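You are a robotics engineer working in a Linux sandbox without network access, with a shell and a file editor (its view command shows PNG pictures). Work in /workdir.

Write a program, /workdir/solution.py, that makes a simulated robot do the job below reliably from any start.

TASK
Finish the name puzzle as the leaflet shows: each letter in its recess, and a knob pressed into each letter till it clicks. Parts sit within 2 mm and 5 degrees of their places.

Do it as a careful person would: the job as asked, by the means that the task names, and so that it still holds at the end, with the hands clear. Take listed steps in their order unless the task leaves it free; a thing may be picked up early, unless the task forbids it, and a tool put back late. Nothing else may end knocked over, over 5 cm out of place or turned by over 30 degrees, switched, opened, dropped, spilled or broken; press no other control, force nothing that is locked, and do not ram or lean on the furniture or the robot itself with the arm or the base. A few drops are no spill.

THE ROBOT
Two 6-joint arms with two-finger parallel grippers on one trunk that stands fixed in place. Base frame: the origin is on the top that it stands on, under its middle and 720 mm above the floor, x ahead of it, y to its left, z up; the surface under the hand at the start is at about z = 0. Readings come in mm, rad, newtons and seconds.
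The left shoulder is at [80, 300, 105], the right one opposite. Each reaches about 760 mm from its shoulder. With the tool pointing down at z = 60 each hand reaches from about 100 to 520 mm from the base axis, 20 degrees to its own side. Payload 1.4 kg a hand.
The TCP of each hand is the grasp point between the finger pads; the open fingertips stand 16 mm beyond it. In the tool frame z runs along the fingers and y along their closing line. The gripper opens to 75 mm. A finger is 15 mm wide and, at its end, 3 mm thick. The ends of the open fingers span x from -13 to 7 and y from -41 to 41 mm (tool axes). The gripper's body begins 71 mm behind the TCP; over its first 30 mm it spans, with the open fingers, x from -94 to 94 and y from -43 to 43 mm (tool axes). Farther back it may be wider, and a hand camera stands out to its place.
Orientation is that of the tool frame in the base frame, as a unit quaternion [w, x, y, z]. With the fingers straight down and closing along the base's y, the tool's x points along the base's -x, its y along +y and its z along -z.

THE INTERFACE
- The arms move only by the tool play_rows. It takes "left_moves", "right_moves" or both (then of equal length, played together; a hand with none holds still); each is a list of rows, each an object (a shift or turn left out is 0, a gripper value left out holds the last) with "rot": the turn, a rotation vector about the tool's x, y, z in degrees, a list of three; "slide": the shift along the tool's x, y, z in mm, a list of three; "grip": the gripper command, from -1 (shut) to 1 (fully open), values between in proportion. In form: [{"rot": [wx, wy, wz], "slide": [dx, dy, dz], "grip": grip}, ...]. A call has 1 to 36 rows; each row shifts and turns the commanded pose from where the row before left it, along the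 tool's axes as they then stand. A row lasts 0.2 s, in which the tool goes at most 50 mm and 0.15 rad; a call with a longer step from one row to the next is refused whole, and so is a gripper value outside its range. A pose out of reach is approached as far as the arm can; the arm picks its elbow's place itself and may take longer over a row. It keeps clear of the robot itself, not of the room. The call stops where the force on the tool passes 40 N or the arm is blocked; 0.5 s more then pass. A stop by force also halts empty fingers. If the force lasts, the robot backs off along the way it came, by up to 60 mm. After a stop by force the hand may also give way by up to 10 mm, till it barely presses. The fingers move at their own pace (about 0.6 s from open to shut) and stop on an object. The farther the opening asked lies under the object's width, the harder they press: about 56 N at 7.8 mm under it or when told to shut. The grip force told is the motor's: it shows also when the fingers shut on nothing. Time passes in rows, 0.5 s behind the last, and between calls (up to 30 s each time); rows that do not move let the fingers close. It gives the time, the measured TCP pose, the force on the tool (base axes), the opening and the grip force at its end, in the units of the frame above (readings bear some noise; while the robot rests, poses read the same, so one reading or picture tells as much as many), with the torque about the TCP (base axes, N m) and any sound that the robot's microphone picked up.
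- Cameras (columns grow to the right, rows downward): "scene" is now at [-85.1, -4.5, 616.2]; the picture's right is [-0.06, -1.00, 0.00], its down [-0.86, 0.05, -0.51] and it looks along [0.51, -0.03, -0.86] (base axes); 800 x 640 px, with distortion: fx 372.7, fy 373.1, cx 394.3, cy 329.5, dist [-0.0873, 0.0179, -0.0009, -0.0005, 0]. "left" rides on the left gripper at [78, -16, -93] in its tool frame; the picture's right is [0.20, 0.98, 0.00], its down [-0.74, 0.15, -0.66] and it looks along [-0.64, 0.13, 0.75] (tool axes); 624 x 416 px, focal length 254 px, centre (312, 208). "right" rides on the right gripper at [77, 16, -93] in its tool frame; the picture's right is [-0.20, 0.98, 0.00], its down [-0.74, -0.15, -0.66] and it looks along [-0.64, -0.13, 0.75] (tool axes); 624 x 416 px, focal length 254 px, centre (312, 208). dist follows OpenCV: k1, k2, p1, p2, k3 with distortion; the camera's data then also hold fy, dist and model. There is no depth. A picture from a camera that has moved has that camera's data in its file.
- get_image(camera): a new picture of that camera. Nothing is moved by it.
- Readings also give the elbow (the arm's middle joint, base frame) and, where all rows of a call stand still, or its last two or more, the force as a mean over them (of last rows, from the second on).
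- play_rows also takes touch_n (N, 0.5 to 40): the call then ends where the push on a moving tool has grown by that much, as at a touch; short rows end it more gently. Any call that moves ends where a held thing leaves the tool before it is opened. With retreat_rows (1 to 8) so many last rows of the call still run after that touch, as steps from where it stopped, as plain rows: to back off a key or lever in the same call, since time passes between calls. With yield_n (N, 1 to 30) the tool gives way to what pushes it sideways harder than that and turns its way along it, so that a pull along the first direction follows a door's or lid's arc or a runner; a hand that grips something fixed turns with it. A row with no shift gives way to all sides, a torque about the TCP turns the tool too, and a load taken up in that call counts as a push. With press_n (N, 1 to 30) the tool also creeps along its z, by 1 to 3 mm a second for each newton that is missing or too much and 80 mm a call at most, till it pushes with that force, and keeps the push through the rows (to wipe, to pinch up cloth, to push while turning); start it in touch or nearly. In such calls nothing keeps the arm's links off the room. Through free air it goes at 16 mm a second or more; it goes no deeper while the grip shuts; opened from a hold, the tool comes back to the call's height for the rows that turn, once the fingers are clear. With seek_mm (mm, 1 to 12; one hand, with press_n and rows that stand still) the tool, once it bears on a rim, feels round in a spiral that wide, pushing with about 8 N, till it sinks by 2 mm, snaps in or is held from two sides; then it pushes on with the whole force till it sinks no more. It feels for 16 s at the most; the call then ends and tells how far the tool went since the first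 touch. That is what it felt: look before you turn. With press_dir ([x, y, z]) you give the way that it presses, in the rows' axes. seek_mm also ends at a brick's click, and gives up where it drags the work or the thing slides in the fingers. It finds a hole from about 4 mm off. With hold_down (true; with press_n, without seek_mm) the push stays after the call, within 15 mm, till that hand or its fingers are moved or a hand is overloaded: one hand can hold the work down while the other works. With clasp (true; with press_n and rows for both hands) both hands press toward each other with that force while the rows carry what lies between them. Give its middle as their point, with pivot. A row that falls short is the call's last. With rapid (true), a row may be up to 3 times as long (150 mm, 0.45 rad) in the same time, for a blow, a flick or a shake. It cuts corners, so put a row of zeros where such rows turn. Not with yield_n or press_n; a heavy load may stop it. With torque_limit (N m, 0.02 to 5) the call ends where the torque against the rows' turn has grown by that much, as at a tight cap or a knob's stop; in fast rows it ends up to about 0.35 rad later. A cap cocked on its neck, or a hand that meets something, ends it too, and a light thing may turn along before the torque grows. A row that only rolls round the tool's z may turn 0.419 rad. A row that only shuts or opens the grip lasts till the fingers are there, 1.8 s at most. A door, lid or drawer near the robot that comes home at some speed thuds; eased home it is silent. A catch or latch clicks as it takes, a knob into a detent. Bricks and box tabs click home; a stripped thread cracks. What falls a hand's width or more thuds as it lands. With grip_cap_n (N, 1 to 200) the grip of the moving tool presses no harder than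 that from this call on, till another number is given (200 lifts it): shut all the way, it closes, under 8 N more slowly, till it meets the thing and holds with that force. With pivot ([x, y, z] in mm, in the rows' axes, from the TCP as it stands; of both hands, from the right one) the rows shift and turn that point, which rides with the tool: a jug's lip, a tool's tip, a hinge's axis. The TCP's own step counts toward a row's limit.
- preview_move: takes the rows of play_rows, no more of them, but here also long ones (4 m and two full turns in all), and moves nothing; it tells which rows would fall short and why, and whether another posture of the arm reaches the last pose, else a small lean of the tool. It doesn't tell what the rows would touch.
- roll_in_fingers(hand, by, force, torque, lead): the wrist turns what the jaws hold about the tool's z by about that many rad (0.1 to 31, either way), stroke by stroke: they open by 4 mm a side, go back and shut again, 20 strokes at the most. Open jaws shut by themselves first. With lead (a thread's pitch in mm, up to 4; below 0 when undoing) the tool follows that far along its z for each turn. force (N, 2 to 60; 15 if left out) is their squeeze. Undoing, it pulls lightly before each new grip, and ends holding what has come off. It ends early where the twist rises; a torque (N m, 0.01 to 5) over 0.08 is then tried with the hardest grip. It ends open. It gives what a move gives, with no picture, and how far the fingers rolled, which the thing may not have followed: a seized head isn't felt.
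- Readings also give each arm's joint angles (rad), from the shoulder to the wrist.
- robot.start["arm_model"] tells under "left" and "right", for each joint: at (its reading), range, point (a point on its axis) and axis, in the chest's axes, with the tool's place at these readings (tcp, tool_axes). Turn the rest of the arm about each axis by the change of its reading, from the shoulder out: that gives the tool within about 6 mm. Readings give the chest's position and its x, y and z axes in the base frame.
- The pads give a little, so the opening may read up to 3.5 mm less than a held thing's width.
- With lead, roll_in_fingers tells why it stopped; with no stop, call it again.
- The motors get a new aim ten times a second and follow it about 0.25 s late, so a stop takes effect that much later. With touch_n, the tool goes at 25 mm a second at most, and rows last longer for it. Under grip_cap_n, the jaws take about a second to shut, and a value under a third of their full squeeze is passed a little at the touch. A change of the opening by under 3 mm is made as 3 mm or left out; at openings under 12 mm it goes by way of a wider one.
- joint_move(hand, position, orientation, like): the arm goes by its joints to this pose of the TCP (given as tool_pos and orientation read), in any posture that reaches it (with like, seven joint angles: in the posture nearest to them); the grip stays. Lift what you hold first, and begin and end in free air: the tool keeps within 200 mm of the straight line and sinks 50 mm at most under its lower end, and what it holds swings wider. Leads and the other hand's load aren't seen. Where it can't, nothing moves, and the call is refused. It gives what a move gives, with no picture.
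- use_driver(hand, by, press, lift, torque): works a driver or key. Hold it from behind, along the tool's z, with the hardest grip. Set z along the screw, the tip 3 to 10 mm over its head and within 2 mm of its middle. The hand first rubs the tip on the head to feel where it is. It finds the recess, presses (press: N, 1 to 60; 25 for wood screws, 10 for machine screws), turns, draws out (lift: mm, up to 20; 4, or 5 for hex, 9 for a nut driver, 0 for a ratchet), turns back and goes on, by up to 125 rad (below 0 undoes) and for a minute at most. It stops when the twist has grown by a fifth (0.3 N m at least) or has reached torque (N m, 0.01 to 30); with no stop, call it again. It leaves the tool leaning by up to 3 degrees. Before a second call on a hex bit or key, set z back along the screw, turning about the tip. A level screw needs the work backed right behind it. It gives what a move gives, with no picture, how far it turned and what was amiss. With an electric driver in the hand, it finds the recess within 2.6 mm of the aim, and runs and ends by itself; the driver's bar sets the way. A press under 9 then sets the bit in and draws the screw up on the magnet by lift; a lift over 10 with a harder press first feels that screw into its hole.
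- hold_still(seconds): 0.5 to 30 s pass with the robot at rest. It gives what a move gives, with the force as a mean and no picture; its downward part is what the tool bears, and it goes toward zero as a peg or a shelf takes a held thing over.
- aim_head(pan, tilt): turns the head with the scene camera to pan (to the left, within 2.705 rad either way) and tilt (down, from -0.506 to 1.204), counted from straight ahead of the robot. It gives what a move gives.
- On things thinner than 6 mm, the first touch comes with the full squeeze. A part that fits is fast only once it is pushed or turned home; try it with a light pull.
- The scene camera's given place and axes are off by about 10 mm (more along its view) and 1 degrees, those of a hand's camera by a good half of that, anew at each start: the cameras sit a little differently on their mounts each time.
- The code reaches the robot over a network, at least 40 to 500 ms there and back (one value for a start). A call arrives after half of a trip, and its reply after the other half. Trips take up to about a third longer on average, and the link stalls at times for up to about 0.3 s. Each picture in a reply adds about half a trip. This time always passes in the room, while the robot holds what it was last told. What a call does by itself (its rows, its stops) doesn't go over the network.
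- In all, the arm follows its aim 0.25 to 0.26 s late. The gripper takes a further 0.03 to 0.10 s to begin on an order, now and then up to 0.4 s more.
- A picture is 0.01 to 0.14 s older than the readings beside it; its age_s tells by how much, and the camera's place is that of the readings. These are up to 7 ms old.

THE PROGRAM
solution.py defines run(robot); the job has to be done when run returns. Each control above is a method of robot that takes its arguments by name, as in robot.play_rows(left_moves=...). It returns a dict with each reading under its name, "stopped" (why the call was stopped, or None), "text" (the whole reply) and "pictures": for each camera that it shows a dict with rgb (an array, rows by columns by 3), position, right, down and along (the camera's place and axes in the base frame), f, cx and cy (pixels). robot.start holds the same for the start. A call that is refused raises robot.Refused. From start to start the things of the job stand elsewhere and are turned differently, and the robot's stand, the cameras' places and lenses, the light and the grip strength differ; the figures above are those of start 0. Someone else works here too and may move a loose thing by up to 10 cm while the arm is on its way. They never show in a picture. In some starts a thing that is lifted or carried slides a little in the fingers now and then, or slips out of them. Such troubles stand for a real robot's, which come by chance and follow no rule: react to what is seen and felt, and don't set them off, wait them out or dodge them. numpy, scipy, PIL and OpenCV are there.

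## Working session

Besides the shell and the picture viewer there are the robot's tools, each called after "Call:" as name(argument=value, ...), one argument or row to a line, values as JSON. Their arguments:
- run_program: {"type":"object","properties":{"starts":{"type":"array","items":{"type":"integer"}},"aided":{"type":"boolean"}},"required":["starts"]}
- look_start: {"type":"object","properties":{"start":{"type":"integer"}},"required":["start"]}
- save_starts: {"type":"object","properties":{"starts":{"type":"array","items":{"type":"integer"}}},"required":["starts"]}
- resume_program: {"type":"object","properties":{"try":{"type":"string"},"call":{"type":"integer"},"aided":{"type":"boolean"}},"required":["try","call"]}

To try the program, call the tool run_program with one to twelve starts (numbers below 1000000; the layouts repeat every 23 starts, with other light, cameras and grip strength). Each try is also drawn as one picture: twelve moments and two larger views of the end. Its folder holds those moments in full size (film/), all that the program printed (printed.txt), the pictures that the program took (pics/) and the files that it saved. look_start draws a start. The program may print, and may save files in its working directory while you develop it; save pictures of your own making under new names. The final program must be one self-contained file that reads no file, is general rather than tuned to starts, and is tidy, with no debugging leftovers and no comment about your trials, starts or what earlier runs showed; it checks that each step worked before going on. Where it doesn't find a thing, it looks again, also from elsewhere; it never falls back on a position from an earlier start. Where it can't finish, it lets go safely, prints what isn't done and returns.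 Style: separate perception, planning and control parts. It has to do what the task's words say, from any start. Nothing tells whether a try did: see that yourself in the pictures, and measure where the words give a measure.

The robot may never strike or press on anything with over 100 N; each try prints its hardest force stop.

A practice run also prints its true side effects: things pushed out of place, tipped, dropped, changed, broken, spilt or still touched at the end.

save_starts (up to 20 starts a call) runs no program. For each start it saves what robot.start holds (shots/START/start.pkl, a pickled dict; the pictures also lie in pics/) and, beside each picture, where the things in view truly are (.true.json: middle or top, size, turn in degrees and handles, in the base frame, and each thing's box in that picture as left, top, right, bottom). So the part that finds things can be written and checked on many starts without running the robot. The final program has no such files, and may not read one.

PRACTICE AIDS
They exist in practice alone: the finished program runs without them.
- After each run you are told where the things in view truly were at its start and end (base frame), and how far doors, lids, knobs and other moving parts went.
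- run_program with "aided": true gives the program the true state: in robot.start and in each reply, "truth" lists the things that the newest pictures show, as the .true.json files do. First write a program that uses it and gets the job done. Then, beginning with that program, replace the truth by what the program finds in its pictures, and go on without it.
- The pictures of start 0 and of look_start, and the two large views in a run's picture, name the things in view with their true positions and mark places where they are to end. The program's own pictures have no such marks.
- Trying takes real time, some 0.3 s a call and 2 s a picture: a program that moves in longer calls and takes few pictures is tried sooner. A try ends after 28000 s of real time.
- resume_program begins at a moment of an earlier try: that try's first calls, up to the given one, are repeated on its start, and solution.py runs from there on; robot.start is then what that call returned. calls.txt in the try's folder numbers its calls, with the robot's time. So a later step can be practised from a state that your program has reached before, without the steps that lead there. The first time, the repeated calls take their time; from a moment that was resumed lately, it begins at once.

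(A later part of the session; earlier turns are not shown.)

```bash
cd /workdir; cat dev/src/30_perception.py dev/src/40_parts.py
```

```text
# ======================================================================================
# Perception: pictures, and fitting a model's edges to them
# ======================================================================================


def blurred(image, sigma):
    return cv2.GaussianBlur(image, (0, 0), sigma)


def fill(image, polygon, value=1):
    """Paint a polygon whose corners need not be whole pixels."""
    cv2.fillPoly(image, [np.round(np.clip(polygon, -9999, 9999) * 16).astype(np.int32)], value, shift=4)


def hull(points):
    return cv2.convexHull(np.asarray(points, np.float32))[:, 0]


def lookup(image, pixels):
    """The picture's values between its pixels."""
    if image.ndim == 3:
        return np.stack([lookup(image[..., channel], pixels) for channel in range(image.shape[2])], axis=-1)
    return map_coordinates(image, [pixels[..., 1], pixels[..., 0]], order=1, mode="nearest")


def stated_pose(picture):
    """The camera's pose as its picture states it."""
    pose = shift(picture["position"])
    pose[:3, :3] = Rotation.from_matrix(np.c_[picture["right"], picture["down"], picture["along"]]).as_matrix()
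    return pose


class Lens:
    """Turns points of a camera's frame into pixels, and knows which pixels are hidden."""

    def __init__(self, picture):
        self.focal = np.array([picture["f"], picture.get("fy", picture["f"])])
        self.centre = np.array([picture["cx"], picture["cy"]], float)
        self.distortion = np.array(picture.get("dist", np.zeros(5)), float)
        self.hidden = np.zeros(picture["rgb"].shape[:2], np.uint8)

    def project(self, points):
        x, y = np.moveaxis(points[..., :2] / np.maximum(points[..., 2:], 1.0), -1, 0)
        if self.distortion.any():
            k1, k2, p1, p2, k3 = self.distortion
            square = np.minimum(x * x + y * y, 2.5)
            gain = 1 + square * (k1 + square * (k2 + square * k3))
            x, y = (x * gain + 2 * p1 * x * y + p2 * (square + 2 * x * x),
                    y * gain + 2 * p2 * x * y + p1 * (square + 2 * y * y))
        return np.stack([x, y], axis=-1) * self.focal + self.centre

    def shows(self, pixels, border=4):
        size = np.array(self.hidden.shape[::-1])
        whole = np.clip(np.round(pixels), 0, size - 1).astype(int)
        inside = np.all((pixels >= border) & (pixels < size - border), axis=-1)
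        return inside & (self.hidden[whole[..., 1], whole[..., 0]] == 0)

    def hide(self, points, margin=3):
        """Mark what a convex thing covers, given by points in the camera's frame."""
        covered = np.zeros_like(self.hidden)
        fill(covered, hull(self.project(points)))
        self.hidden |= cv2.dilate(covered, cv2.getStructuringElement(cv2.MORPH_ELLIPSE, (2 * margin + 1,) * 2))

    def hide_hand(self, mount, opening, margin=3):
        """Mark what the fingers and the gripper's body cover."""
        outer, pad = FINGER_OUTER_EDGE, FINGER_PAD_EDGE
        root = np.array([(7.6, 28, -62), (7.6, 2, -62), (-80, 2, -62)])
        pieces = [finger_points(np.vstack(piece), side, opening) for side in (-1, 1)
                  for piece in ((outer[:2], pad), (outer[1:], pad[2:], [(7, 0.8, -11)], root))]
        pieces.append(np.array([(x, y, z) for x in (7.6, -80) for y in (-60, 60) for z in (-61, -90)]))
        self.hidden[:] = 0
        for piece in pieces:
            self.hide(carry(invert(mount), piece), margin)


class View(Lens):
    """A picture with the pose of its camera."""

    def __init__(self, picture, pose):
        super().__init__(picture)
        self.rgb = picture["rgb"].astype(np.float32)
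        self.smooth = blurred(self.rgb, 0.7)
        self.move_to(pose)

    def move_to(self, pose):
        self.pose, self.eye = pose, place(pose)

    def pixels(self, points):
        return self.project(carry(invert(self.pose), points))

    def sees(self, points):
        return self.shows(self.pixels(points))

    def hide_solid(self, points):
        """Mark what a convex thing covers."""
        local = carry(invert(self.pose), points)
        if local[:, 2].min() > 10:
            self.hide(local)

    def hide_things(self, workplace):
        """Mark what is no knob: the letters, the base, the arms' feet and the clutter."""
        for letter in workplace.letters.values():
            self.hide_solid(carry(letter.pose, letter.shell()))
        outlines = [workplace.on_table(rectangle(u, u + 45, -48, 48)) for u in np.linspace(-177, 132, 8)]
        outlines += [arm_foot(hand)[:2] + FOOT_PLATE for hand in HANDS] + workplace.clutter
        for outline in outlines:
            self.hide_solid(np.vstack([at_height(outline, BOARD_TOP), at_height(outline, BASE_TOP)]))

    def scale(self, point):
        """Pixels for each mm at a point."""
        return self.focal[0] / max(carry(invert(self.pose), point)[2], 1.0)

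    def on_plane(self, pixels, z):
        """Where the rays of pixels meet a level plane; for a lens without distortion."""
        rays = at_height((pixels - self.centre) / self.focal, 1.0) @ self.pose[:3, :3].T
        return self.eye + rays * ((z - self.eye[2]) / np.minimum(rays[..., 2], -1e-6))[..., None]

    def flattened(self, image, frame, half_size, cell=1.0):
        """An image redrawn in the xy plane of a frame, and where it is to be seen."""
        xs, ys = (np.arange(-half, half + cell / 2, cell) for half in half_size)
        pixels = self.pixels(carry(frame, at_height(np.dstack(np.meshgrid(xs, ys)), 0))).astype(np.float32)
        return cv2.remap(image, pixels, None, cv2.INTER_LINEAR, borderMode=cv2.BORDER_REPLICATE), self.shows(pixels)

    def colour(self, name):
        """How much each pixel has the colour of a letter, from 0 to 1."""
        low, high, faint, full = COLOURS[name]
        hue, saturation, value = cv2.split(cv2.cvtColor(self.smooth / 255, cv2.COLOR_RGB2HSV))
        off_hue = np.abs((hue - (low + high) / 2 + 180) % 360 - 180) - (high - low) / 2
        if name == "A":  # it has the hue of wood, and has to be richer than the wood in this picture
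            saturation = saturation * value ** 0.3
            wood = saturation[(hue > 15) & (hue < 55) & (saturation > 0.1) & (value > 0.4)]
            saturation = saturation - np.clip(np.median(wood) if wood.size else 0, 0.25, 0.45)
        return (np.clip(0.5 - off_hue / 6, 0, 1) * np.clip((saturation - faint) / (full - faint), 0, 1)
                * np.clip((value - 0.08) / 0.08, 0, 1))

    def edge_normals(self, pose, points, along, outward):
        """Pixels of edge points, and the edges' normals there on their outward side."""
        pixels = self.pixels(carry(pose, points))
        normals = unit(self.pixels(carry(pose, points + 0.1 * along)) - pixels)[:, ::-1] * [1, -1]
        towards = self.pixels(carry(pose, points + 0.1 * outward)) - pixels
        return pixels, normals * np.sign((normals * towards).sum(1))[:, None]


def slopes(image, pixels, normals, reach):
    """The image's slope across edges, at steps of half a pixel within a reach of them."""
    steps = np.arange(-reach, reach + 0.1, 0.5)
    line = pixels[:, None] + steps[:, None] * normals[:, None]
    sideways = (normals[:, ::-1] * [1, -1])[:, None] * 0.8
    return np.gradient(sum(lookup(image, line + k * sideways) for k in (-1, 0, 1)) / 3, 0.5, axis=1)


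def strongest(response):
    """Offsets and heights of the peaks in rows of responses that were taken by slopes()."""
    rows = np.arange(len(response))
    best = np.clip(response.argmax(1), 1, response.shape[1] - 2)
    before, peak, after = (response[rows, best + k] for k in (-1, 0, 1))
    fraction = np.clip(0.5 * (before - after) / np.minimum(before - 2 * peak + after, -1e-9), -1, 1)
    return (best + fraction - (response.shape[1] - 1) / 2) / 2, peak


@dataclass
class Edges:
    """Model points, and how far along its normal the picture's edge lies from each."""
    points: np.ndarray
    normals: np.ndarray
    offsets: np.ndarray
    found: np.ndarray
    on_outline: np.ndarray


@dataclass
class Fit:
    """A fitted pose; support is the share of the edge points in sight that agree with it."""
    pose: np.ndarray
    information: np.ndarray
    support: float
    count: int


def trust(shifts, turns):
    """The information matrix of a pose that is known within so many mm and rad."""
    return np.diag(1 / np.r_[np.broadcast_to(shifts, 3), np.broadcast_to(turns, 3)] ** 2)


def trust_moved(information, relative):
    """A frame's information matrix, for a frame that stands at a pose relative to it."""
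    rotation, adjoint = relative[:3, :3], np.zeros((6, 6))
    adjoint[:3, :3] = adjoint[3:, 3:] = rotation
    adjoint[:3, 3:] = np.cross(np.eye(3), place(relative)) @ rotation
    return adjoint.T @ information @ adjoint


def fit_pose(view, pose, measure, reaches, prior, expected=None):
    """Move a pose until the model's edges lie on the picture's, searching ever closer.

    measure(pose, reach) gives the Edges.  The prior holds the pose near the expected one.
    Blur makes outlines look wider or narrower; that is fitted along with the pose.
    """
    expected = pose if expected is None else expected
    weights_of_prior = np.zeros((7, 7))
    weights_of_prior[:6, :6], weights_of_prior[6, 6] = prior, 1 / 0.3 ** 2
    for reach in reaches:
        edges = measure(pose, reach)
        if edges.found.sum() < 8:
            return Fit(pose, np.zeros((6, 6)), 0.0, 0)
        pixels = view.pixels(carry(pose, edges.points))
        moved = [view.pixels(carry(pose @ twist(step), edges.points)) for step in 1e-4 * np.eye(6)]
        jacobian = np.c_[((np.array(moved) - pixels) * edges.normals).sum(2).T / 1e-4, edges.on_outline]
        drift = np.r_[untwist(invert(expected) @ pose), 0]
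        errors, noise = edges.offsets, max(0.7, reach / 3)
        for _ in range(5):
            weights = edges.found / (1 + (errors / max(0.4, reach / 4)) ** 2) / noise ** 2
            information = jacobian.T @ (jacobian * weights[:, None])
            step = np.linalg.solve(information + weights_of_prior,
                                   jacobian.T @ (weights * edges.offsets) - weights_of_prior @ drift)
            errors = edges.offsets - jacobian @ step
        pose = pose @ twist(step[:6])
    agree = edges.found & (np.abs(errors) < 0.8)
    return Fit(pose, information[:6, :6], agree.mean(), int(agree.sum()))


# ======================================================================================
# Perception: the fingers and the base, and the calibration that they give
# ======================================================================================


def finger_edges(opening):
    """Points on the open fingers' outlines, with the edges' directions and outward sides."""
    outer, pad = FINGER_OUTER_EDGE, FINGER_PAD_EDGE
    end = (outer[0] + pad[0]) / 2
    pieces = [(outer[0], outer[1], np.linspace(0.08, 0.92, 10), Y), (outer[1], outer[2], np.linspace(0.08, 0.85, 10), Y),
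              (pad[1], pad[2], np.linspace(0.05, 0.6, 10), -Y), (pad[0], pad[1], (0.35, 0.65), -Y),
              (end - Y / 2, end + Y / 2, (0.3, 0.5, 0.7), Z)]
    rows = np.array([(a + share * (b - a), unit(b - a), outward) for a, b, shares, outward in pieces for share in shares])
    return [np.vstack([finger_points(rows[:, k], side, opening * (k == 0)) for side in (-1, 1)]) for k in range(3)]


def find_mount(pictures, stated_mount, opening):
    """The camera's pose on the tool, from the outlines of the open fingers."""
    view = View(pictures[0], np.eye(4))
    brightness = np.mean([blurred(picture["rgb"].max(2).astype(np.float32), 0.8) for picture in pictures], axis=0)
    soft = np.log(blurred(brightness, 1.5) + 15)
    gradient = np.dstack(np.gradient(soft)[::-1])
    points, along, outward = finger_edges(opening)
    tool = invert(stated_mount)
    normals = view.edge_normals(tool, points, along, outward)[1]
    across = np.arange(-16, 17, 1.5)
    trials = shift(list(itertools.product(across, across, np.arange(-24, 25, 4)))) @ tool
    scores = np.clip((lookup(gradient, view.project(carry(trials, points))) * normals).sum(2), -0.12, 0.12).sum(1)

    def measure(pose, reach):
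        pixels, normals = view.edge_normals(pose, points, along, outward)
        offsets, peaks = strongest(slopes(brightness, pixels, normals, reach))
        return Edges(points, normals, offsets, peaks > 3, np.zeros(len(points)))
    fit = fit_pose(view, trials[scores.argmax()], measure, (5, 3, 2, 2), trust(20, 0.008))
    return invert(fit.pose) if fit.support > 0.6 else None


def find_base_roughly(view):
    """The base in a wide view: a bright strip with the darker board all round it."""
    brightness = np.log(view.smooth[..., 0] + 20)
    template = np.full((70, 200), -1.0, np.float32)
    template[12:58, 12:188] = 1
    template -= template.mean()
    best = (0.45, None)
    for angle in np.arange(-24, 25, 3) * DEG:
        frame = shift([280, 0, BASE_TOP]) @ turn(Z, angle - np.pi / 2)
        flat, seen = view.flattened(brightness, frame, (700, 200), 2.0)
        flat[~seen] = np.median(flat[seen])
        _, score, _, corner = cv2.minMaxLoc(cv2.matchTemplate(flat, template, cv2.TM_CCOEFF_NORMED))
        if score > best[0]:
            best = (score, frame @ shift([2 * corner[0] + 199 - 700, 2 * corner[1] + 69 - 200, 0]))
    return best[1]


def recess_walls(names, eye):
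    """Tops, feet and directions of the recesses' walls that an eye sees, in the base's frame."""
    rows = []
    for name in names:
        rim = grown(OUTLINES[name], RECESS_RIM) + [RECESS_PLACES[name], 0]
        points, along, normals = along_sides(rim, 2.0, 3.0)
        feet = at_height(points - RECESS_CHAMFER * normals, -RECESS_DEPTH)
        facing = ((eye[:2] - points) * normals).sum(1) < -0.05 * eye[2]
        free = depth_in(rim, feet + (eye - feet) * RECESS_DEPTH / (eye[2] + RECESS_DEPTH)) > 0.9
        rows.append(np.stack([at_height(points, 0), feet, at_height(along, 0)])[:, facing & free])
    return np.concatenate(rows, axis=1)


def fit_base(view, base, names, reaches, prior, expected=None):
    """Fit the base to the dark walls of its empty recesses."""
    def measure(pose, reach):
        tops, feet, along = recess_walls(names, carry(invert(pose), view.eye))
        shown = view.sees(carry(pose, tops)) & view.sees(carry(pose, feet))
        tops, feet, along = tops[shown], feet[shown], along[shown]
        middles = (tops + feet) / 2
        pixels, normals = view.edge_normals(pose, middles, along, feet - tops)
        half = np.maximum(((view.pixels(carry(pose, feet)) - pixels) * normals).sum(1), 1)[:, None] * normals
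        blue = view.smooth[..., 2]
        offsets, peaks = strongest(slopes(blue, pixels + half, normals, reach) - slopes(blue, pixels - half, normals, reach))
        return Edges(middles, normals, offsets, peaks > 10, np.zeros(len(middles)))
    return fit_pose(view, base, measure, reaches, prior, expected)


def find_base(view, guess):
    """The empty base in a hand camera's view, from a guess that may be some centimetres off."""
    flat, seen = view.flattened(np.log(view.rgb[..., 2] + 20), guess, (240, 110))
    lines = blurred(np.minimum(cv2.morphologyEx(flat, cv2.MORPH_BLACKHAT, np.ones((9, 9))), 0.8) * seen, 2).astype(np.float32)
    tops, feet, _ = recess_walls(NAME, carry(invert(guess), view.eye))
    best = (-1.0, guess)
    for angle, size in itertools.product(np.arange(-9, 9.1, 1.5) * DEG, (0.92, 0.96, 1.0, 1.04, 1.08)):
        cells = np.round(carry(turn(Z, angle), (tops + feet) / 2)[:, :2] * size + [180, 60]).astype(int)
        template = np.zeros((121, 361), np.float32)
        template[np.clip(cells[:, 1], 0, 120), np.clip(cells[:, 0], 0, 360)] = 1
        _, score, _, corner = cv2.minMaxLoc(cv2.matchTemplate(lines, template, cv2.TM_CCORR))
        if score > best[0]:
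            pose = guess @ shift([corner[0] - 60, corner[1] - 50, 0]) @ turn(Z, angle)
            pose[:3, 3] = view.eye + (place(pose) - view.eye) / size
            best = (score, pose)
    return fit_base(view, best[1], NAME, (12, 8, 5, 3, 2, 2), trust(60, 0.2))


def scene_correction(view, base, rough_base):
    """What to apply to the scene camera's stated pose, so that it sees the base where it is."""
    prior = trust_moved(trust(10, 0.02), invert(view.pose) @ base)
    fit = fit_base(view, rough_base, NAME, (4, 3, 2, 2), prior, base)
    return base @ invert(fit.pose if fit.support > 0.6 else rough_base)


class Calibration:
    """Fits both arms' chains, together with the base's pose, to sightings of the base."""
    SPREAD = np.r_[Chain.SPREAD.ravel(), Chain.SPREAD.ravel(), 15.0, 15.0, 0.04]

    def __init__(self, chains, rough_base):
        self.chains = chains
        self.base = self.rough_base = rough_base
        self.scaled = np.zeros(len(self.SPREAD))
        self.sightings = {chain: [] for chain in chains}

    def add(self, chain, readings, trend, tool_on_base, information):
        """Note where a tool stood in the base's frame at these joint readings."""
        covariance = 2 * invert(information + trust(100, 1)) + invert(trust(0.45, 0.0018))
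        self.sightings[chain].append((readings, trend, tool_on_base, np.linalg.cholesky(invert(covariance)).T))

    def residuals(self, scaled):
        *terms, x, y, angle = scaled * self.SPREAD
        self.base = self.rough_base @ shift([x, y, 0]) @ turn(Z, angle)
        errors = [scaled]
        for chain, own in zip(self.chains, np.reshape(terms, (2, -1, 6))):
            chain.set_terms(Chain.USUAL + own)
            if self.sightings[chain]:
                readings, trends, tools, weights = map(np.array, zip(*self.sightings[chain]))
                model = chain.tool(readings + chain.error(readings, trends))
                errors.append((weights @ untwist(invert(self.base @ tools) @ model)[..., None]).ravel())
        return np.concatenate(errors)

    def solve(self):
        self.scaled = least_squares(self.residuals, self.scaled, loss="soft_l1", f_scale=2.5, ftol=1e-4).x
        self.residuals(self.scaled)


# ======================================================================================
# Perception: letters
# ======================================================================================


def letter_outline(name, eye, with_foot):
    """Edge points of a letter for an eye in its frame, and which of them border on other things."""
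    outline = OUTLINES[name]
    points, along, normals = along_sides(outline, 2.0, 1.5)
    steepness = ((eye[:2] - points) * normals).sum(1) / (eye[2] - LETTER_THICKNESS)

    def passes_by(z):
        beside = at_height(points + 1.5 * normals, z)
        shares = (np.linspace(0, LETTER_THICKNESS, 5) - z) / (eye[2] - z)
        return np.all([depth_in(outline, beside + share * (eye - beside)) < -0.5 for share in shares], axis=0)
    far = (steepness <= 0) & passes_by(LETTER_THICKNESS)
    near = (steepness > 0) & passes_by(0.0) & with_foot
    inner = ~far & (np.abs(steepness) > 0.2)
    index = np.r_[np.flatnonzero(far), np.flatnonzero(near), np.flatnonzero(inner)]
    heights = np.repeat([LETTER_THICKNESS, 0.0, LETTER_THICKNESS], [far.sum(), near.sum(), inner.sum()])
    on_outline = np.arange(len(index)) < far.sum() + near.sum()
    return at_height(points[index], heights), at_height(along[index], 0), at_height(normals[index], 0), on_outline


def fit_letter(view, name, pose, reaches, prior, with_foot=True, expected=None):
    """Fit a letter to the border of its colour and, once close, to the edges of its top."""
    colour = blurred(view.colour(name), 0.8)

    def measure(pose, reach):
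        points, along, outward, on_outline = letter_outline(name, carry(invert(pose), view.eye), with_foot)
        keep = view.sees(carry(pose, points)) & (on_outline | (reach < 4))
        pixels, normals = view.edge_normals(pose, points[keep], along[keep], outward[keep])
        contrast = length(slopes(view.smooth, pixels, normals, reach))
        fading = np.sqrt(np.maximum(-slopes(colour, pixels, normals, reach), 0))
        offsets, peaks = strongest(contrast * np.where(on_outline[keep, None], 2 * fading, 1))
        found = (peaks > 4) & (lookup(colour, pixels + (offsets[:, None] - 2.5) * normals) > 0.25)
        return Edges(points[keep], normals, offsets, found, on_outline[keep])
    return fit_pose(view, pose, measure, reaches, prior, expected)


def letter_template(name, angle, sweep, cell, half):
    """A letter seen in its top's plane, where its foot seems swept aside: 1 on it, -1 beside it."""
    top = carry(turn(Z, angle), at_height(OUTLINES[name], 0))[:, :2]
    body = np.zeros((2 * half + 1,) * 2, np.uint8)
    for share in np.linspace(0, 1, 6):
        fill(body, (top + share * sweep) / cell + half)
    return ((2.0 * body - cv2.dilate(body, np.ones((11, 11)))) / body.sum()).astype(np.float32)


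def find_letter(view, name, workplace, near, radius):
    """The best fit of a letter that lies within a radius of a place, or None."""
    cell, half, window = 1.5, 38, 50
    frame = shift(at_height(near, BOARD_TOP + LETTER_THICKNESS))
    colour, seen = view.flattened(view.colour(name), frame, (radius + window * cell,) * 2, cell)
    evidence = ((2 * colour - 1) * seen).astype(np.float32)
    heaps = (cv2.blur(colour * seen, (27, 27)) - cv2.blur(colour * seen, (91, 91)))[window:-window, window:-window]
    trials = []
    for _ in range(4):
        _, height, _, (column, row) = cv2.minMaxLoc(heaps)
        cv2.circle(heaps, (column, row), 22, 0.0, -1)
        spot = place(frame) + [column * cell - radius, row * cell - radius, 0]
        if height < 0.12 or not workplace.in_work_area(spot):
            continue
        patch = evidence[row:row + 2 * window + 1, column:column + 2 * window + 1]
        sweep = (view.eye - spot)[:2] * LETTER_THICKNESS / (view.eye[2] - BOARD_TOP)
        for angle in np.arange(0, 360, 8) * DEG:
            scores = cv2.matchTemplate(patch, letter_template(name, angle, sweep, cell, half), cv2.TM_CCORR)
            _, score, _, corner = cv2.minMaxLoc(scores)
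            offset = at_height((np.array(corner) + half - window) * cell, -LETTER_THICKNESS)
            trials.append((score, shift(spot + offset) @ turn(Z, angle)))
    fits = []
    for score, pose in sorted(trials, key=lambda trial: -trial[0])[:4]:
        if score > 0.25:
            reach = np.clip(round(5 * view.scale(place(pose))), 3, 9)
            fits.append(fit_letter(view, name, pose, (reach, reach, 4, 3, 2, 2), trust((20, 20, 4), (0.1, 0.1, 0.3))))
    fits = [fit for fit in fits if fit.support > 0.55 and fit.count >= 45]
    return max(fits, key=lambda fit: fit.count * fit.support, default=None)


def find_clutter(view, workplace):
    """Outlines of brightly coloured heaps on the table that are too big for a letter."""
    saturation = cv2.cvtColor(view.smooth / 255, cv2.COLOR_RGB2HSV)[..., 1]
    frame = workplace.base @ shift([0, -110, 12])
    flat, seen = view.flattened(saturation, frame, (760, 190), 2.0)
    vivid = cv2.morphologyEx(((flat > 0.62) & seen).astype(np.uint8), cv2.MORPH_OPEN, np.ones((11, 11)))
    outlines = cv2.findContours(vivid, cv2.RETR_EXTERNAL, cv2.CHAIN_APPROX_SIMPLE)[0]
    return [carry(frame, at_height(hull(outline) * 2 - [760, 190], 0))[:, :2]
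            for outline in outlines if cv2.contourArea(outline) * 4 > 6000]
```

```bash
cd /workdir; cat dev/src/45_knobs.py dev/src/50_planning.py
```

```text
# ======================================================================================
# Perception: knobs
# ======================================================================================


def knob_surface():
    """Rows (z, radius, slant of the normal) along a knob's profile, its rims included."""
    steps = np.diff(KNOB_PROFILE, axis=0)
    slants = np.arctan2(-steps[:, 1], steps[:, 0])
    rows = [(*(corner + share * step), slant) for corner, step, slant in zip(KNOB_PROFILE, steps, slants)
            for share in np.arange(0.2, length(step), 0.4) / length(step)]
    rims = zip(KNOB_PROFILE, np.r_[-np.pi / 2, slants], np.r_[slants, np.pi / 2])
    return np.array(rows + [(*corner, slant) for corner, first, last in rims for slant in np.arange(first, last, 0.02)])


KNOB_SURFACE = knob_surface()


def knob_outline(eye):
    """Points, directions and normals of a knob's outline for an eye in its frame."""
    z, radius, slant = np.tile(KNOB_SURFACE, (2, 1)).T
    cosine = (radius - np.tan(slant) * (eye[2] - z)) / max(length(eye[:2]), 1e-6)
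    around = np.arctan2(eye[1], eye[0]) + np.repeat([-1, 1], len(z) // 2) * np.arccos(np.clip(cosine, -1, 1))
    outward = np.c_[np.cos(around), np.sin(around)]
    points = at_height(outward * radius[:, None], z)[np.abs(cosine) < 1]
    normals = at_height(outward * np.cos(slant)[:, None], np.sin(slant))[np.abs(cosine) < 1]
    spaced = np.unique(np.round(points / 1.3) @ [1, 100, 10000], return_index=True)[1]
    points, normals = points[spaced], normals[spaced]
    sights = unit(eye - points)
    ray = (points + 0.4 * normals)[:, None] + np.arange(-24, 25, 1.5)[:, None] * sights[:, None]
    free = np.all(length(ray[..., :2]) > np.interp(ray[..., 2], *KNOB_PROFILE.T, left=0, right=0), axis=1)
    return points[free], np.cross(normals, sights)[free], normals[free]


def grey_and_warmth(image):
    logs = np.log(image + 25)
    return np.dstack([logs.mean(2), 1.5 * (logs[..., 0] - logs[..., 2])])


def edge_field(image, floor):
    """The directions of edges, doubled, as vectors whose length is near 1 on a clear edge."""
    down, right = np.gradient(image, axis=(0, 1))
    energy = (down ** 2 + right ** 2).sum(2)
    doubled = np.dstack([(right ** 2 - down ** 2).sum(2), (2 * right * down).sum(2)])
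    return (doubled / (0.6 * energy + 0.4 * blurred(energy, 2) + floor ** 2)[..., None]).astype(np.float32)


def sharp_edges(view):
    """The field of sharp edges, less the even grain of the wood."""
    channels = grey_and_warmth(view.rgb)
    field = edge_field(blurred(channels, 0.8) - blurred(channels, 3), 0.02) * (view.hidden == 0)[..., None]
    return field - blurred(field, 8)


def doubled(normals):
    return np.c_[normals[:, 0] ** 2 - normals[:, 1] ** 2, 2 * normals.prod(1)]


def match_knob(view, field, poses, radius):
    """The best score of some knob poses, each slid within a radius, with that pose and its slide in pixels."""
    middle = carry(poses[0], KNOB_MIDDLE)
    reach, half = (int(size * view.scale(middle)) + 1 for size in (radius, 26))
    centre = np.round(view.pixels(middle)).astype(int)
    patch = cv2.warpAffine(field, np.c_[np.eye(2), reach + half - centre], (2 * (reach + half) + 1,) * 2)
    best = (-1.0, poses[0], np.zeros(2))
    for pose in poses:
        pixels, normals = view.edge_normals(pose, *knob_outline(carry(invert(pose), view.eye)))
        columns, rows = np.clip(np.round(pixels).astype(int) - centre + half, 0, 2 * half).T
        template = np.zeros((2 * half + 1, 2 * half + 1, 2), np.float32)
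        np.add.at(template, (rows, columns), doubled(normals) / len(pixels))
        _, score, _, corner = cv2.minMaxLoc(cv2.matchTemplate(patch, template, cv2.TM_CCORR))
        if score > best[0]:
            best = (score, pose, np.array(corner) - reach)
    return best


def fit_knob(view, pose, reaches, prior, expected=None):
    """Fit a knob to the edges around it."""
    def measure(pose, reach):
        points, along, outward = knob_outline(carry(invert(pose), view.eye))
        keep = view.sees(carry(pose, points))
        pixels, normals = view.edge_normals(pose, points[keep], along[keep], outward[keep])
        across = slopes(view.smooth, pixels, normals, reach)
        offsets, peaks = strongest(np.hypot(length(across), 2 * (across[..., 0] - across[..., 2])))
        return Edges(points[keep], normals, offsets, peaks > 4, np.ones(keep.sum()))
    return fit_pose(view, pose, measure, reaches, prior, expected)


def knob_likeness(view, field, pose):
    """How clearly a knob shows at a pose: it has edges on all sides and the colour of wood."""
    points, along, outward = knob_outline(carry(invert(pose), view.eye))
    pixels, normals = view.edge_normals(pose, points, along, outward)
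    agreement = np.max([(lookup(field, pixels + step * normals) * doubled(normals)).sum(1) for step in (-0.6, 0, 0.6)], axis=0)
    sideways = points @ np.cross(Z, carry(invert(pose), view.eye)) > 0
    quarters = 2 * (points[:, 2] > KNOB_MIDDLE[2] - 2) + sideways
    scores = np.sort([np.minimum(agreement[quarters == quarter], 1).mean() for quarter in np.unique(quarters)])
    red, green, blue = np.percentile(lookup(view.smooth, view.pixels(carry(pose, np.outer(np.arange(-3, 19), Z)))), 30, axis=0)
    wooden = red > 40 and 0.25 < blue / red < 0.93 and 0.2 < (green - blue) / (red - blue) < 0.95
    return (scores.mean() + scores[:2].mean()) / 2 * wooden


def knob_spots(view, workplace, near, radius):
    """Places within a radius where edges of many directions lie close together, the likeliest first."""
    frame = shift(at_height(near, BOARD_TOP + 4))
    flat, seen = view.flattened(view.smooth, frame, (radius, radius))
    field = edge_field(blurred(grey_and_warmth(flat), 1.2), 0.02) * cv2.erode(seen.astype(np.uint8), np.ones((5, 5)))[..., None]
    corners = blurred(length(field), 8) - length(blurred(field, 8))
    rows, columns = np.nonzero((corners == cv2.dilate(corners, np.ones((25, 25)))) & (corners > 0.05) & seen)
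    spots = place(frame) + at_height(np.c_[columns, rows][np.argsort(-corners[rows, columns])] - radius, 0)
    steep = view.eye[2] - spots[:, 2] > 0.5 * length(view.eye - spots)
    return spots[steep & workplace.in_work_area(spots) & (workplace.floor(spots) < BASE_TOP)]


def find_knobs(view, workplace, near, radius):
    """The knobs that lie or stand within a radius of a place, as likenesses and fits, the clearest first."""
    field, found = sharp_edges(view), []
    for spot in knob_spots(view, workplace, near, radius)[:16]:
        middle = at_height(spot, workplace.floor(spot) + HEAD_RADIUS - 0.8)
        score, pose, slide = match_knob(view, field, lying_knob(middle, np.arange(0, 360, 12) * DEG) @ shift(-KNOB_MIDDLE), 17)
        if score > 0.3:
            ends = view.on_plane(view.pixels(middle) + np.array([0 * slide, slide]), middle[2])
            fit = fit_knob(view, shift(ends[1] - ends[0]) @ pose, (3, 2, 2), trust((3, 5, 5), (0.3, 0.15, 0.01)))
            found.append((knob_likeness(view, field, fit.pose), fit))
    kept = []
    for likeness, fit in sorted(found, key=lambda pair: -pair[0]):
        if likeness > 0.36 and all(length(carry(fit.pose, KNOB_MIDDLE) - carry(other.pose, KNOB_MIDDLE)) > 14 for _, other in kept):
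            kept.append((likeness, fit))
    return kept


def find_held_knob(view, tool, expected, swings):
    """The fit of a knob between the fingers, which may have swung about their closing line; or None."""
    field = sharp_edges(view)
    poses = tool @ shift(place(expected)) @ turn(Y, swing_of(expected) + swings)
    _, pose, slide = match_knob(view, field, poses, 5)
    pose = shift(view.pose[:3, :2] @ slide / view.scale(place(pose))) @ pose
    centred = tool @ shift(place(expected) * [1, 0, 1]) @ turn(Y, swing_of(invert(tool) @ pose))
    fit = fit_knob(view, pose, (3, 2, 2, 2), trust((1.5, 0.7, 1.5), (0.02, 0.3, 0.01)), centred)
    fit.likeness = knob_likeness(view, field, fit.pose)  #DEV
    return fit


# ======================================================================================
# Planning: free room and paths
# ======================================================================================


class Obstacles:
    """Distances to the things on the table, which are kept as outlines with a height each."""
    CORNER = np.array([-120.0, -820.0])
    SHAPE = (1900, 660)

    def __init__(self, workplace, without=()):
        self.workplace = workplace
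        layers = {}

        def add(outline, top):
            fill(layers.setdefault(top, np.ones(self.SHAPE, np.uint8)), outline - self.CORNER, 0)
        add(workplace.on_table(BASE_OUTLINE), BASE_TOP)
        add(workplace.on_table(STOPS_OUTLINE), STOP_TOP)
        for stand in STAND_PLACES:
            add(workplace.on_table(stand + STAND_OUTLINE), STOP_TOP)
        for part in workplace.parts:
            if part not in without:
                shell = carry(part.pose, part.shell())
                top = 3.0 * np.ceil(shell[:, 2].max() / 3 - 0.2)
                for outline in [hull(shell[:, :2])] if part.is_knob else np.split(shell[:, :2], 2):
                    add(outline, top)
        for outline in workplace.clutter:
            add(outline, 45.0)
            add(outline.mean(0) + 0.75 * (outline - outline.mean(0)), 115.0)
        add(48 * circle(24), 700.0)
        for hand in HANDS:
            add(arm_foot(hand)[:2] + 52 * circle(24), 160.0)
        self.layers = {top: cv2.distanceTransform(free, cv2.DIST_L2, 5) for top, free in layers.items()}

    def to_things(self, points):
        cells = np.clip(np.nan_to_num(points[..., :2] - self.CORNER + 0.5), 0, np.array(self.SHAPE[::-1]) - 1).astype(int)
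        gaps = []
        for top, distances in self.layers.items():
            beside, above = distances[cells[..., 1], cells[..., 0]], points[..., 2] - top
            gaps.append(np.where(beside > 0, np.hypot(beside, np.maximum(above, 0)), above))
        return np.min(gaps, axis=0)

    def to_floor(self, points):
        return points[..., 2] - np.minimum(self.workplace.floor(points, 2.0), BOARD_TOP)

    def to_shelf(self, points):
        back, z = carry(invert(self.workplace.base), points)[..., 1] - SHELF_FRONT, points[..., 2]
        level = np.maximum(np.maximum(SHELF_UNDERSIDE - z, z - SHELF_TOP), 0)
        leaflet = (z - SHELF_TOP) * np.sin(LEAFLET_LEAN) - back * np.cos(LEAFLET_LEAN)
        return np.minimum(np.hypot(np.maximum(-back, 0), level), np.where(z > SHELF_TOP, leaflet, np.inf))

    def room(self, poses, balls):
        """The least distance of balls that ride on poses to anything."""
        points = carry(poses, balls[:, :3])
        gaps = np.minimum(np.minimum(self.to_things(points), self.to_floor(points)), self.to_shelf(points))
        return (gaps - balls[:, 3]).min(axis=-1)

    def room_of_arm(self, chain, joints):
        """The room of the arm and of the hand, without its fingertips."""
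        upper, fore, wrist, tool = chain.links(joints)
        roots = [finger_balls(opening).reshape(2, -1, 4)[side, -6:] for opening in (20, 60) for side in (0, 1)]
        hand_balls = np.vstack([body_balls(chain.hand), *roots])
        limb = carry(invert(upper) @ tool, hand_balls[:, :3])
        to_limb = np.hypot(length(limb[..., :2]), np.maximum(limb[..., 2] - UPPER_ARM, 0)) - hand_balls[:, 3] - 42
        return np.min([self.room(tool, hand_balls), self.room(wrist, WRIST_BALLS), self.room(fore, FOREARM_BALLS[1:]),
                       to_limb.min(axis=-1)], axis=0)

    def room_of_all(self, chain, joints, balls):
        """The room of the arm and of further balls on its tool."""
        return np.minimum(self.room_of_arm(chain, joints), self.room(chain.tool(joints), balls))


def joint_line(start, end, step):
    count = max(1, int(np.ceil(np.abs(end - start).max() / step)))
    return np.linspace(start, end, count + 1)


def joint_distance(start, end):
    return length((end - start) * [1.0, 1.0, 1.0, 0.6, 0.6, 0.35])


def plan_path(chain, start, goal, obstacles, balls, margin):
    """Joint waypoints from start to goal that keep a margin, less only near the ends; or None."""
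    at_ends = obstacles.room_of_all(chain, np.array([start, goal]), balls)
    random = np.random.default_rng(0)

    def advance(a, b):
        """The free part of the line from a to b."""
        line = joint_line(a, b, 0.02)
        allowed = np.minimum(at_ends[0] + 40 * joint_distance(line, start), at_ends[1] + 40 * joint_distance(line, goal))
        blocked = obstacles.room_of_all(chain, line, balls) < np.minimum(margin, allowed - 1.5)
        return line[:max(1, blocked.argmax() - 3)] if blocked.any() else line

    def is_free(a, b):
        return np.array_equal(advance(a, b)[-1], b)

    def grow(tree, target):
        """Add a branch toward a target to a tree, which is a list of paths from its root."""
        path = min(tree, key=lambda path: joint_distance(path[-1], target))
        line = advance(path[-1], target)
        if len(line) > 1:
            tree.append(path + [line[-1]])
            return tree[-1]
        return None

    def shortened(path):
        for _ in range(60):
            if len(path) > 2:
                first, last = np.sort(random.choice(len(path) - 1, 2, replace=False))
                a, b = (path[k] + random.uniform() * (path[k + 1] - path[k]) for k in (first, last))
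                for trial in ([], [a], [b], [a, b]):
                    trial = [path[first], *trial, path[last + 1]]
                    if len(trial) <= last - first + 2 and all(map(is_free, trial, trial[1:])):
                        path = path[:first] + trial + path[last + 2:]
                        break
        return path
    if is_free(start, goal):
        return [start, goal]
    trees = [[start]], [[goal]]
    for attempt in range(700):
        spread = random.uniform(0.05, 0.25 + attempt / 500) * np.array([0.6, 1, 1, 1, 0.7, 0.5])
        target = start + random.uniform(-0.1, 1.1) * (goal - start) + spread * random.normal(size=6)
        branch = grow(trees[attempt % 2], np.clip(target, JOINT_LOW + 0.08, JOINT_HIGH - 0.08))
        other = branch and grow(trees[1 - attempt % 2], branch[-1])
        if other and np.array_equal(other[-1], branch[-1]):
            path = branch + other[-2::-1]
            return shortened(path[::-1] if attempt % 2 else path)
    return None


# ======================================================================================
# Planning: viewpoints
# ======================================================================================


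def viewpoints(chain, mount, aims, distances, obstacles, margin, count=4000):
    """Joints and camera poses from which a hand's camera looks down at one of some points."""
    random = np.random.default_rng(1)
    tools = (turn(Z, random.uniform(-np.pi, np.pi, count)) @ FINGERS_DOWN
             @ turn(Y, random.uniform(-20 * DEG, 35 * DEG, count)) @ turn(X, random.uniform(-25 * DEG, 25 * DEG, count)))
    cameras = tools @ mount
    sights = cameras[:, :3, :3] @ unit(np.array([0.0, -0.33, 1.0]))
    cameras[:, :3, 3] = aims[random.integers(len(aims), size=count)] - sights * random.uniform(*distances, (count, 1))
    joints = chain.joints_for(cameras @ invert(mount))
    keep = (joint_room(joints) > 0.1) & (sights[:, 2] < -0.6)
    joints, cameras = joints[keep], cameras[keep]
    keep = obstacles.room_of_all(chain, joints, finger_balls(FULL_OPENING)) > margin
    return joints[keep], cameras[keep]


def coverage(lens, cameras, points, farthest):
    """Which points each camera would see, from near enough and steeply enough."""
    local = carry(invert(cameras), points)
    steep = place(cameras)[:, 2:] - points[:, 2] > 0.6 * length(local)
    return lens.shows(lens.project(local), 25) & (length(local) < farthest) & steep


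def calibration_views(chain, lens, mount, obstacles, count):
    """Joints from which a hand sees much of the base, in postures that differ widely."""
    marks = carry(obstacles.workplace.base, [(u, v, 0) for u in np.linspace(-150, 150, 16) for v in (-28, 28)])
    joints, cameras = viewpoints(chain, mount, marks, (170, 330), obstacles, 32)
    seen = coverage(lens, cameras, marks, 380).sum(1)
    joints, seen = joints[seen >= 0.7 * seen.max(initial=1)], seen[seen >= 0.7 * seen.max(initial=1)]
    if not len(joints):
        return []
    chosen = [joints[seen.argmax()]]
    while len(chosen) < count:
        chosen.append(joints[np.min([joint_distance(joints, other) for other in chosen], axis=0).argmax()])
    tour = [chosen.pop(0)]
    while chosen:
        tour.append(chosen.pop(int(joint_distance(np.array(chosen), tour[-1]).argmin())))
    return tour


def close_view(arm, part, obstacles):
    """Joints from which a hand's camera sees a part from near by and from above; or None."""
    joints, cameras = viewpoints(arm.chain, arm.camera_on_tool, place(part.pose)[None], (150, 230), obstacles, 16, 2500)
    points = carry(part.pose, part.shell() * 1.5)
    keep = coverage(arm.lens, cameras, points, 300).all(axis=1)
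    sights = place(cameras) - place(part.pose)
    costs = length(sights) / 100 - 3 * unit(sights)[:, 2] + 0.5 * np.abs(joints[:, 5])
    return joints[keep][costs[keep].argmin()] if keep.any() else None


def survey_cells(workplace):
    """Points that cover the part of the table where loose parts may lie."""
    cells = carry(workplace.base, [(u, v, -6) for u in np.arange(-500, 501, 20) for v in np.arange(-200, 121, 20)])
    free = workplace.floor(cells) < BASE_TOP
    for hand in HANDS:
        free &= length(cells - arm_foot(hand)) > 85
    return cells[free]


def survey_views(arms, cells, obstacles):
    """Few hands and joints from which all the cells are seen, the most telling first."""
    options, seen = [], []
    for arm in arms:
        joints, cameras = viewpoints(arm.chain, arm.camera_on_tool, cells, (170, 290), obstacles, 20, 8000)
        options += [(arm, posture) for posture in joints]
        seen.append(coverage(arm.lens, cameras, cells, 310))
    seen, chosen = np.vstack(seen), []
    while seen.sum(1).max(initial=0) > 1:
        best = seen.sum(1).argmax()
        chosen.append(options[best])
        seen = seen[:, ~seen[best]]
    return chosen


def parking_joints(hand):
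    """A posture out of the way, with the hand high and turned off to its own side."""
    return np.array([SIDE[hand] * 1.45, -0.25, 1.55, 1.2, 0.0, 0.0])
```

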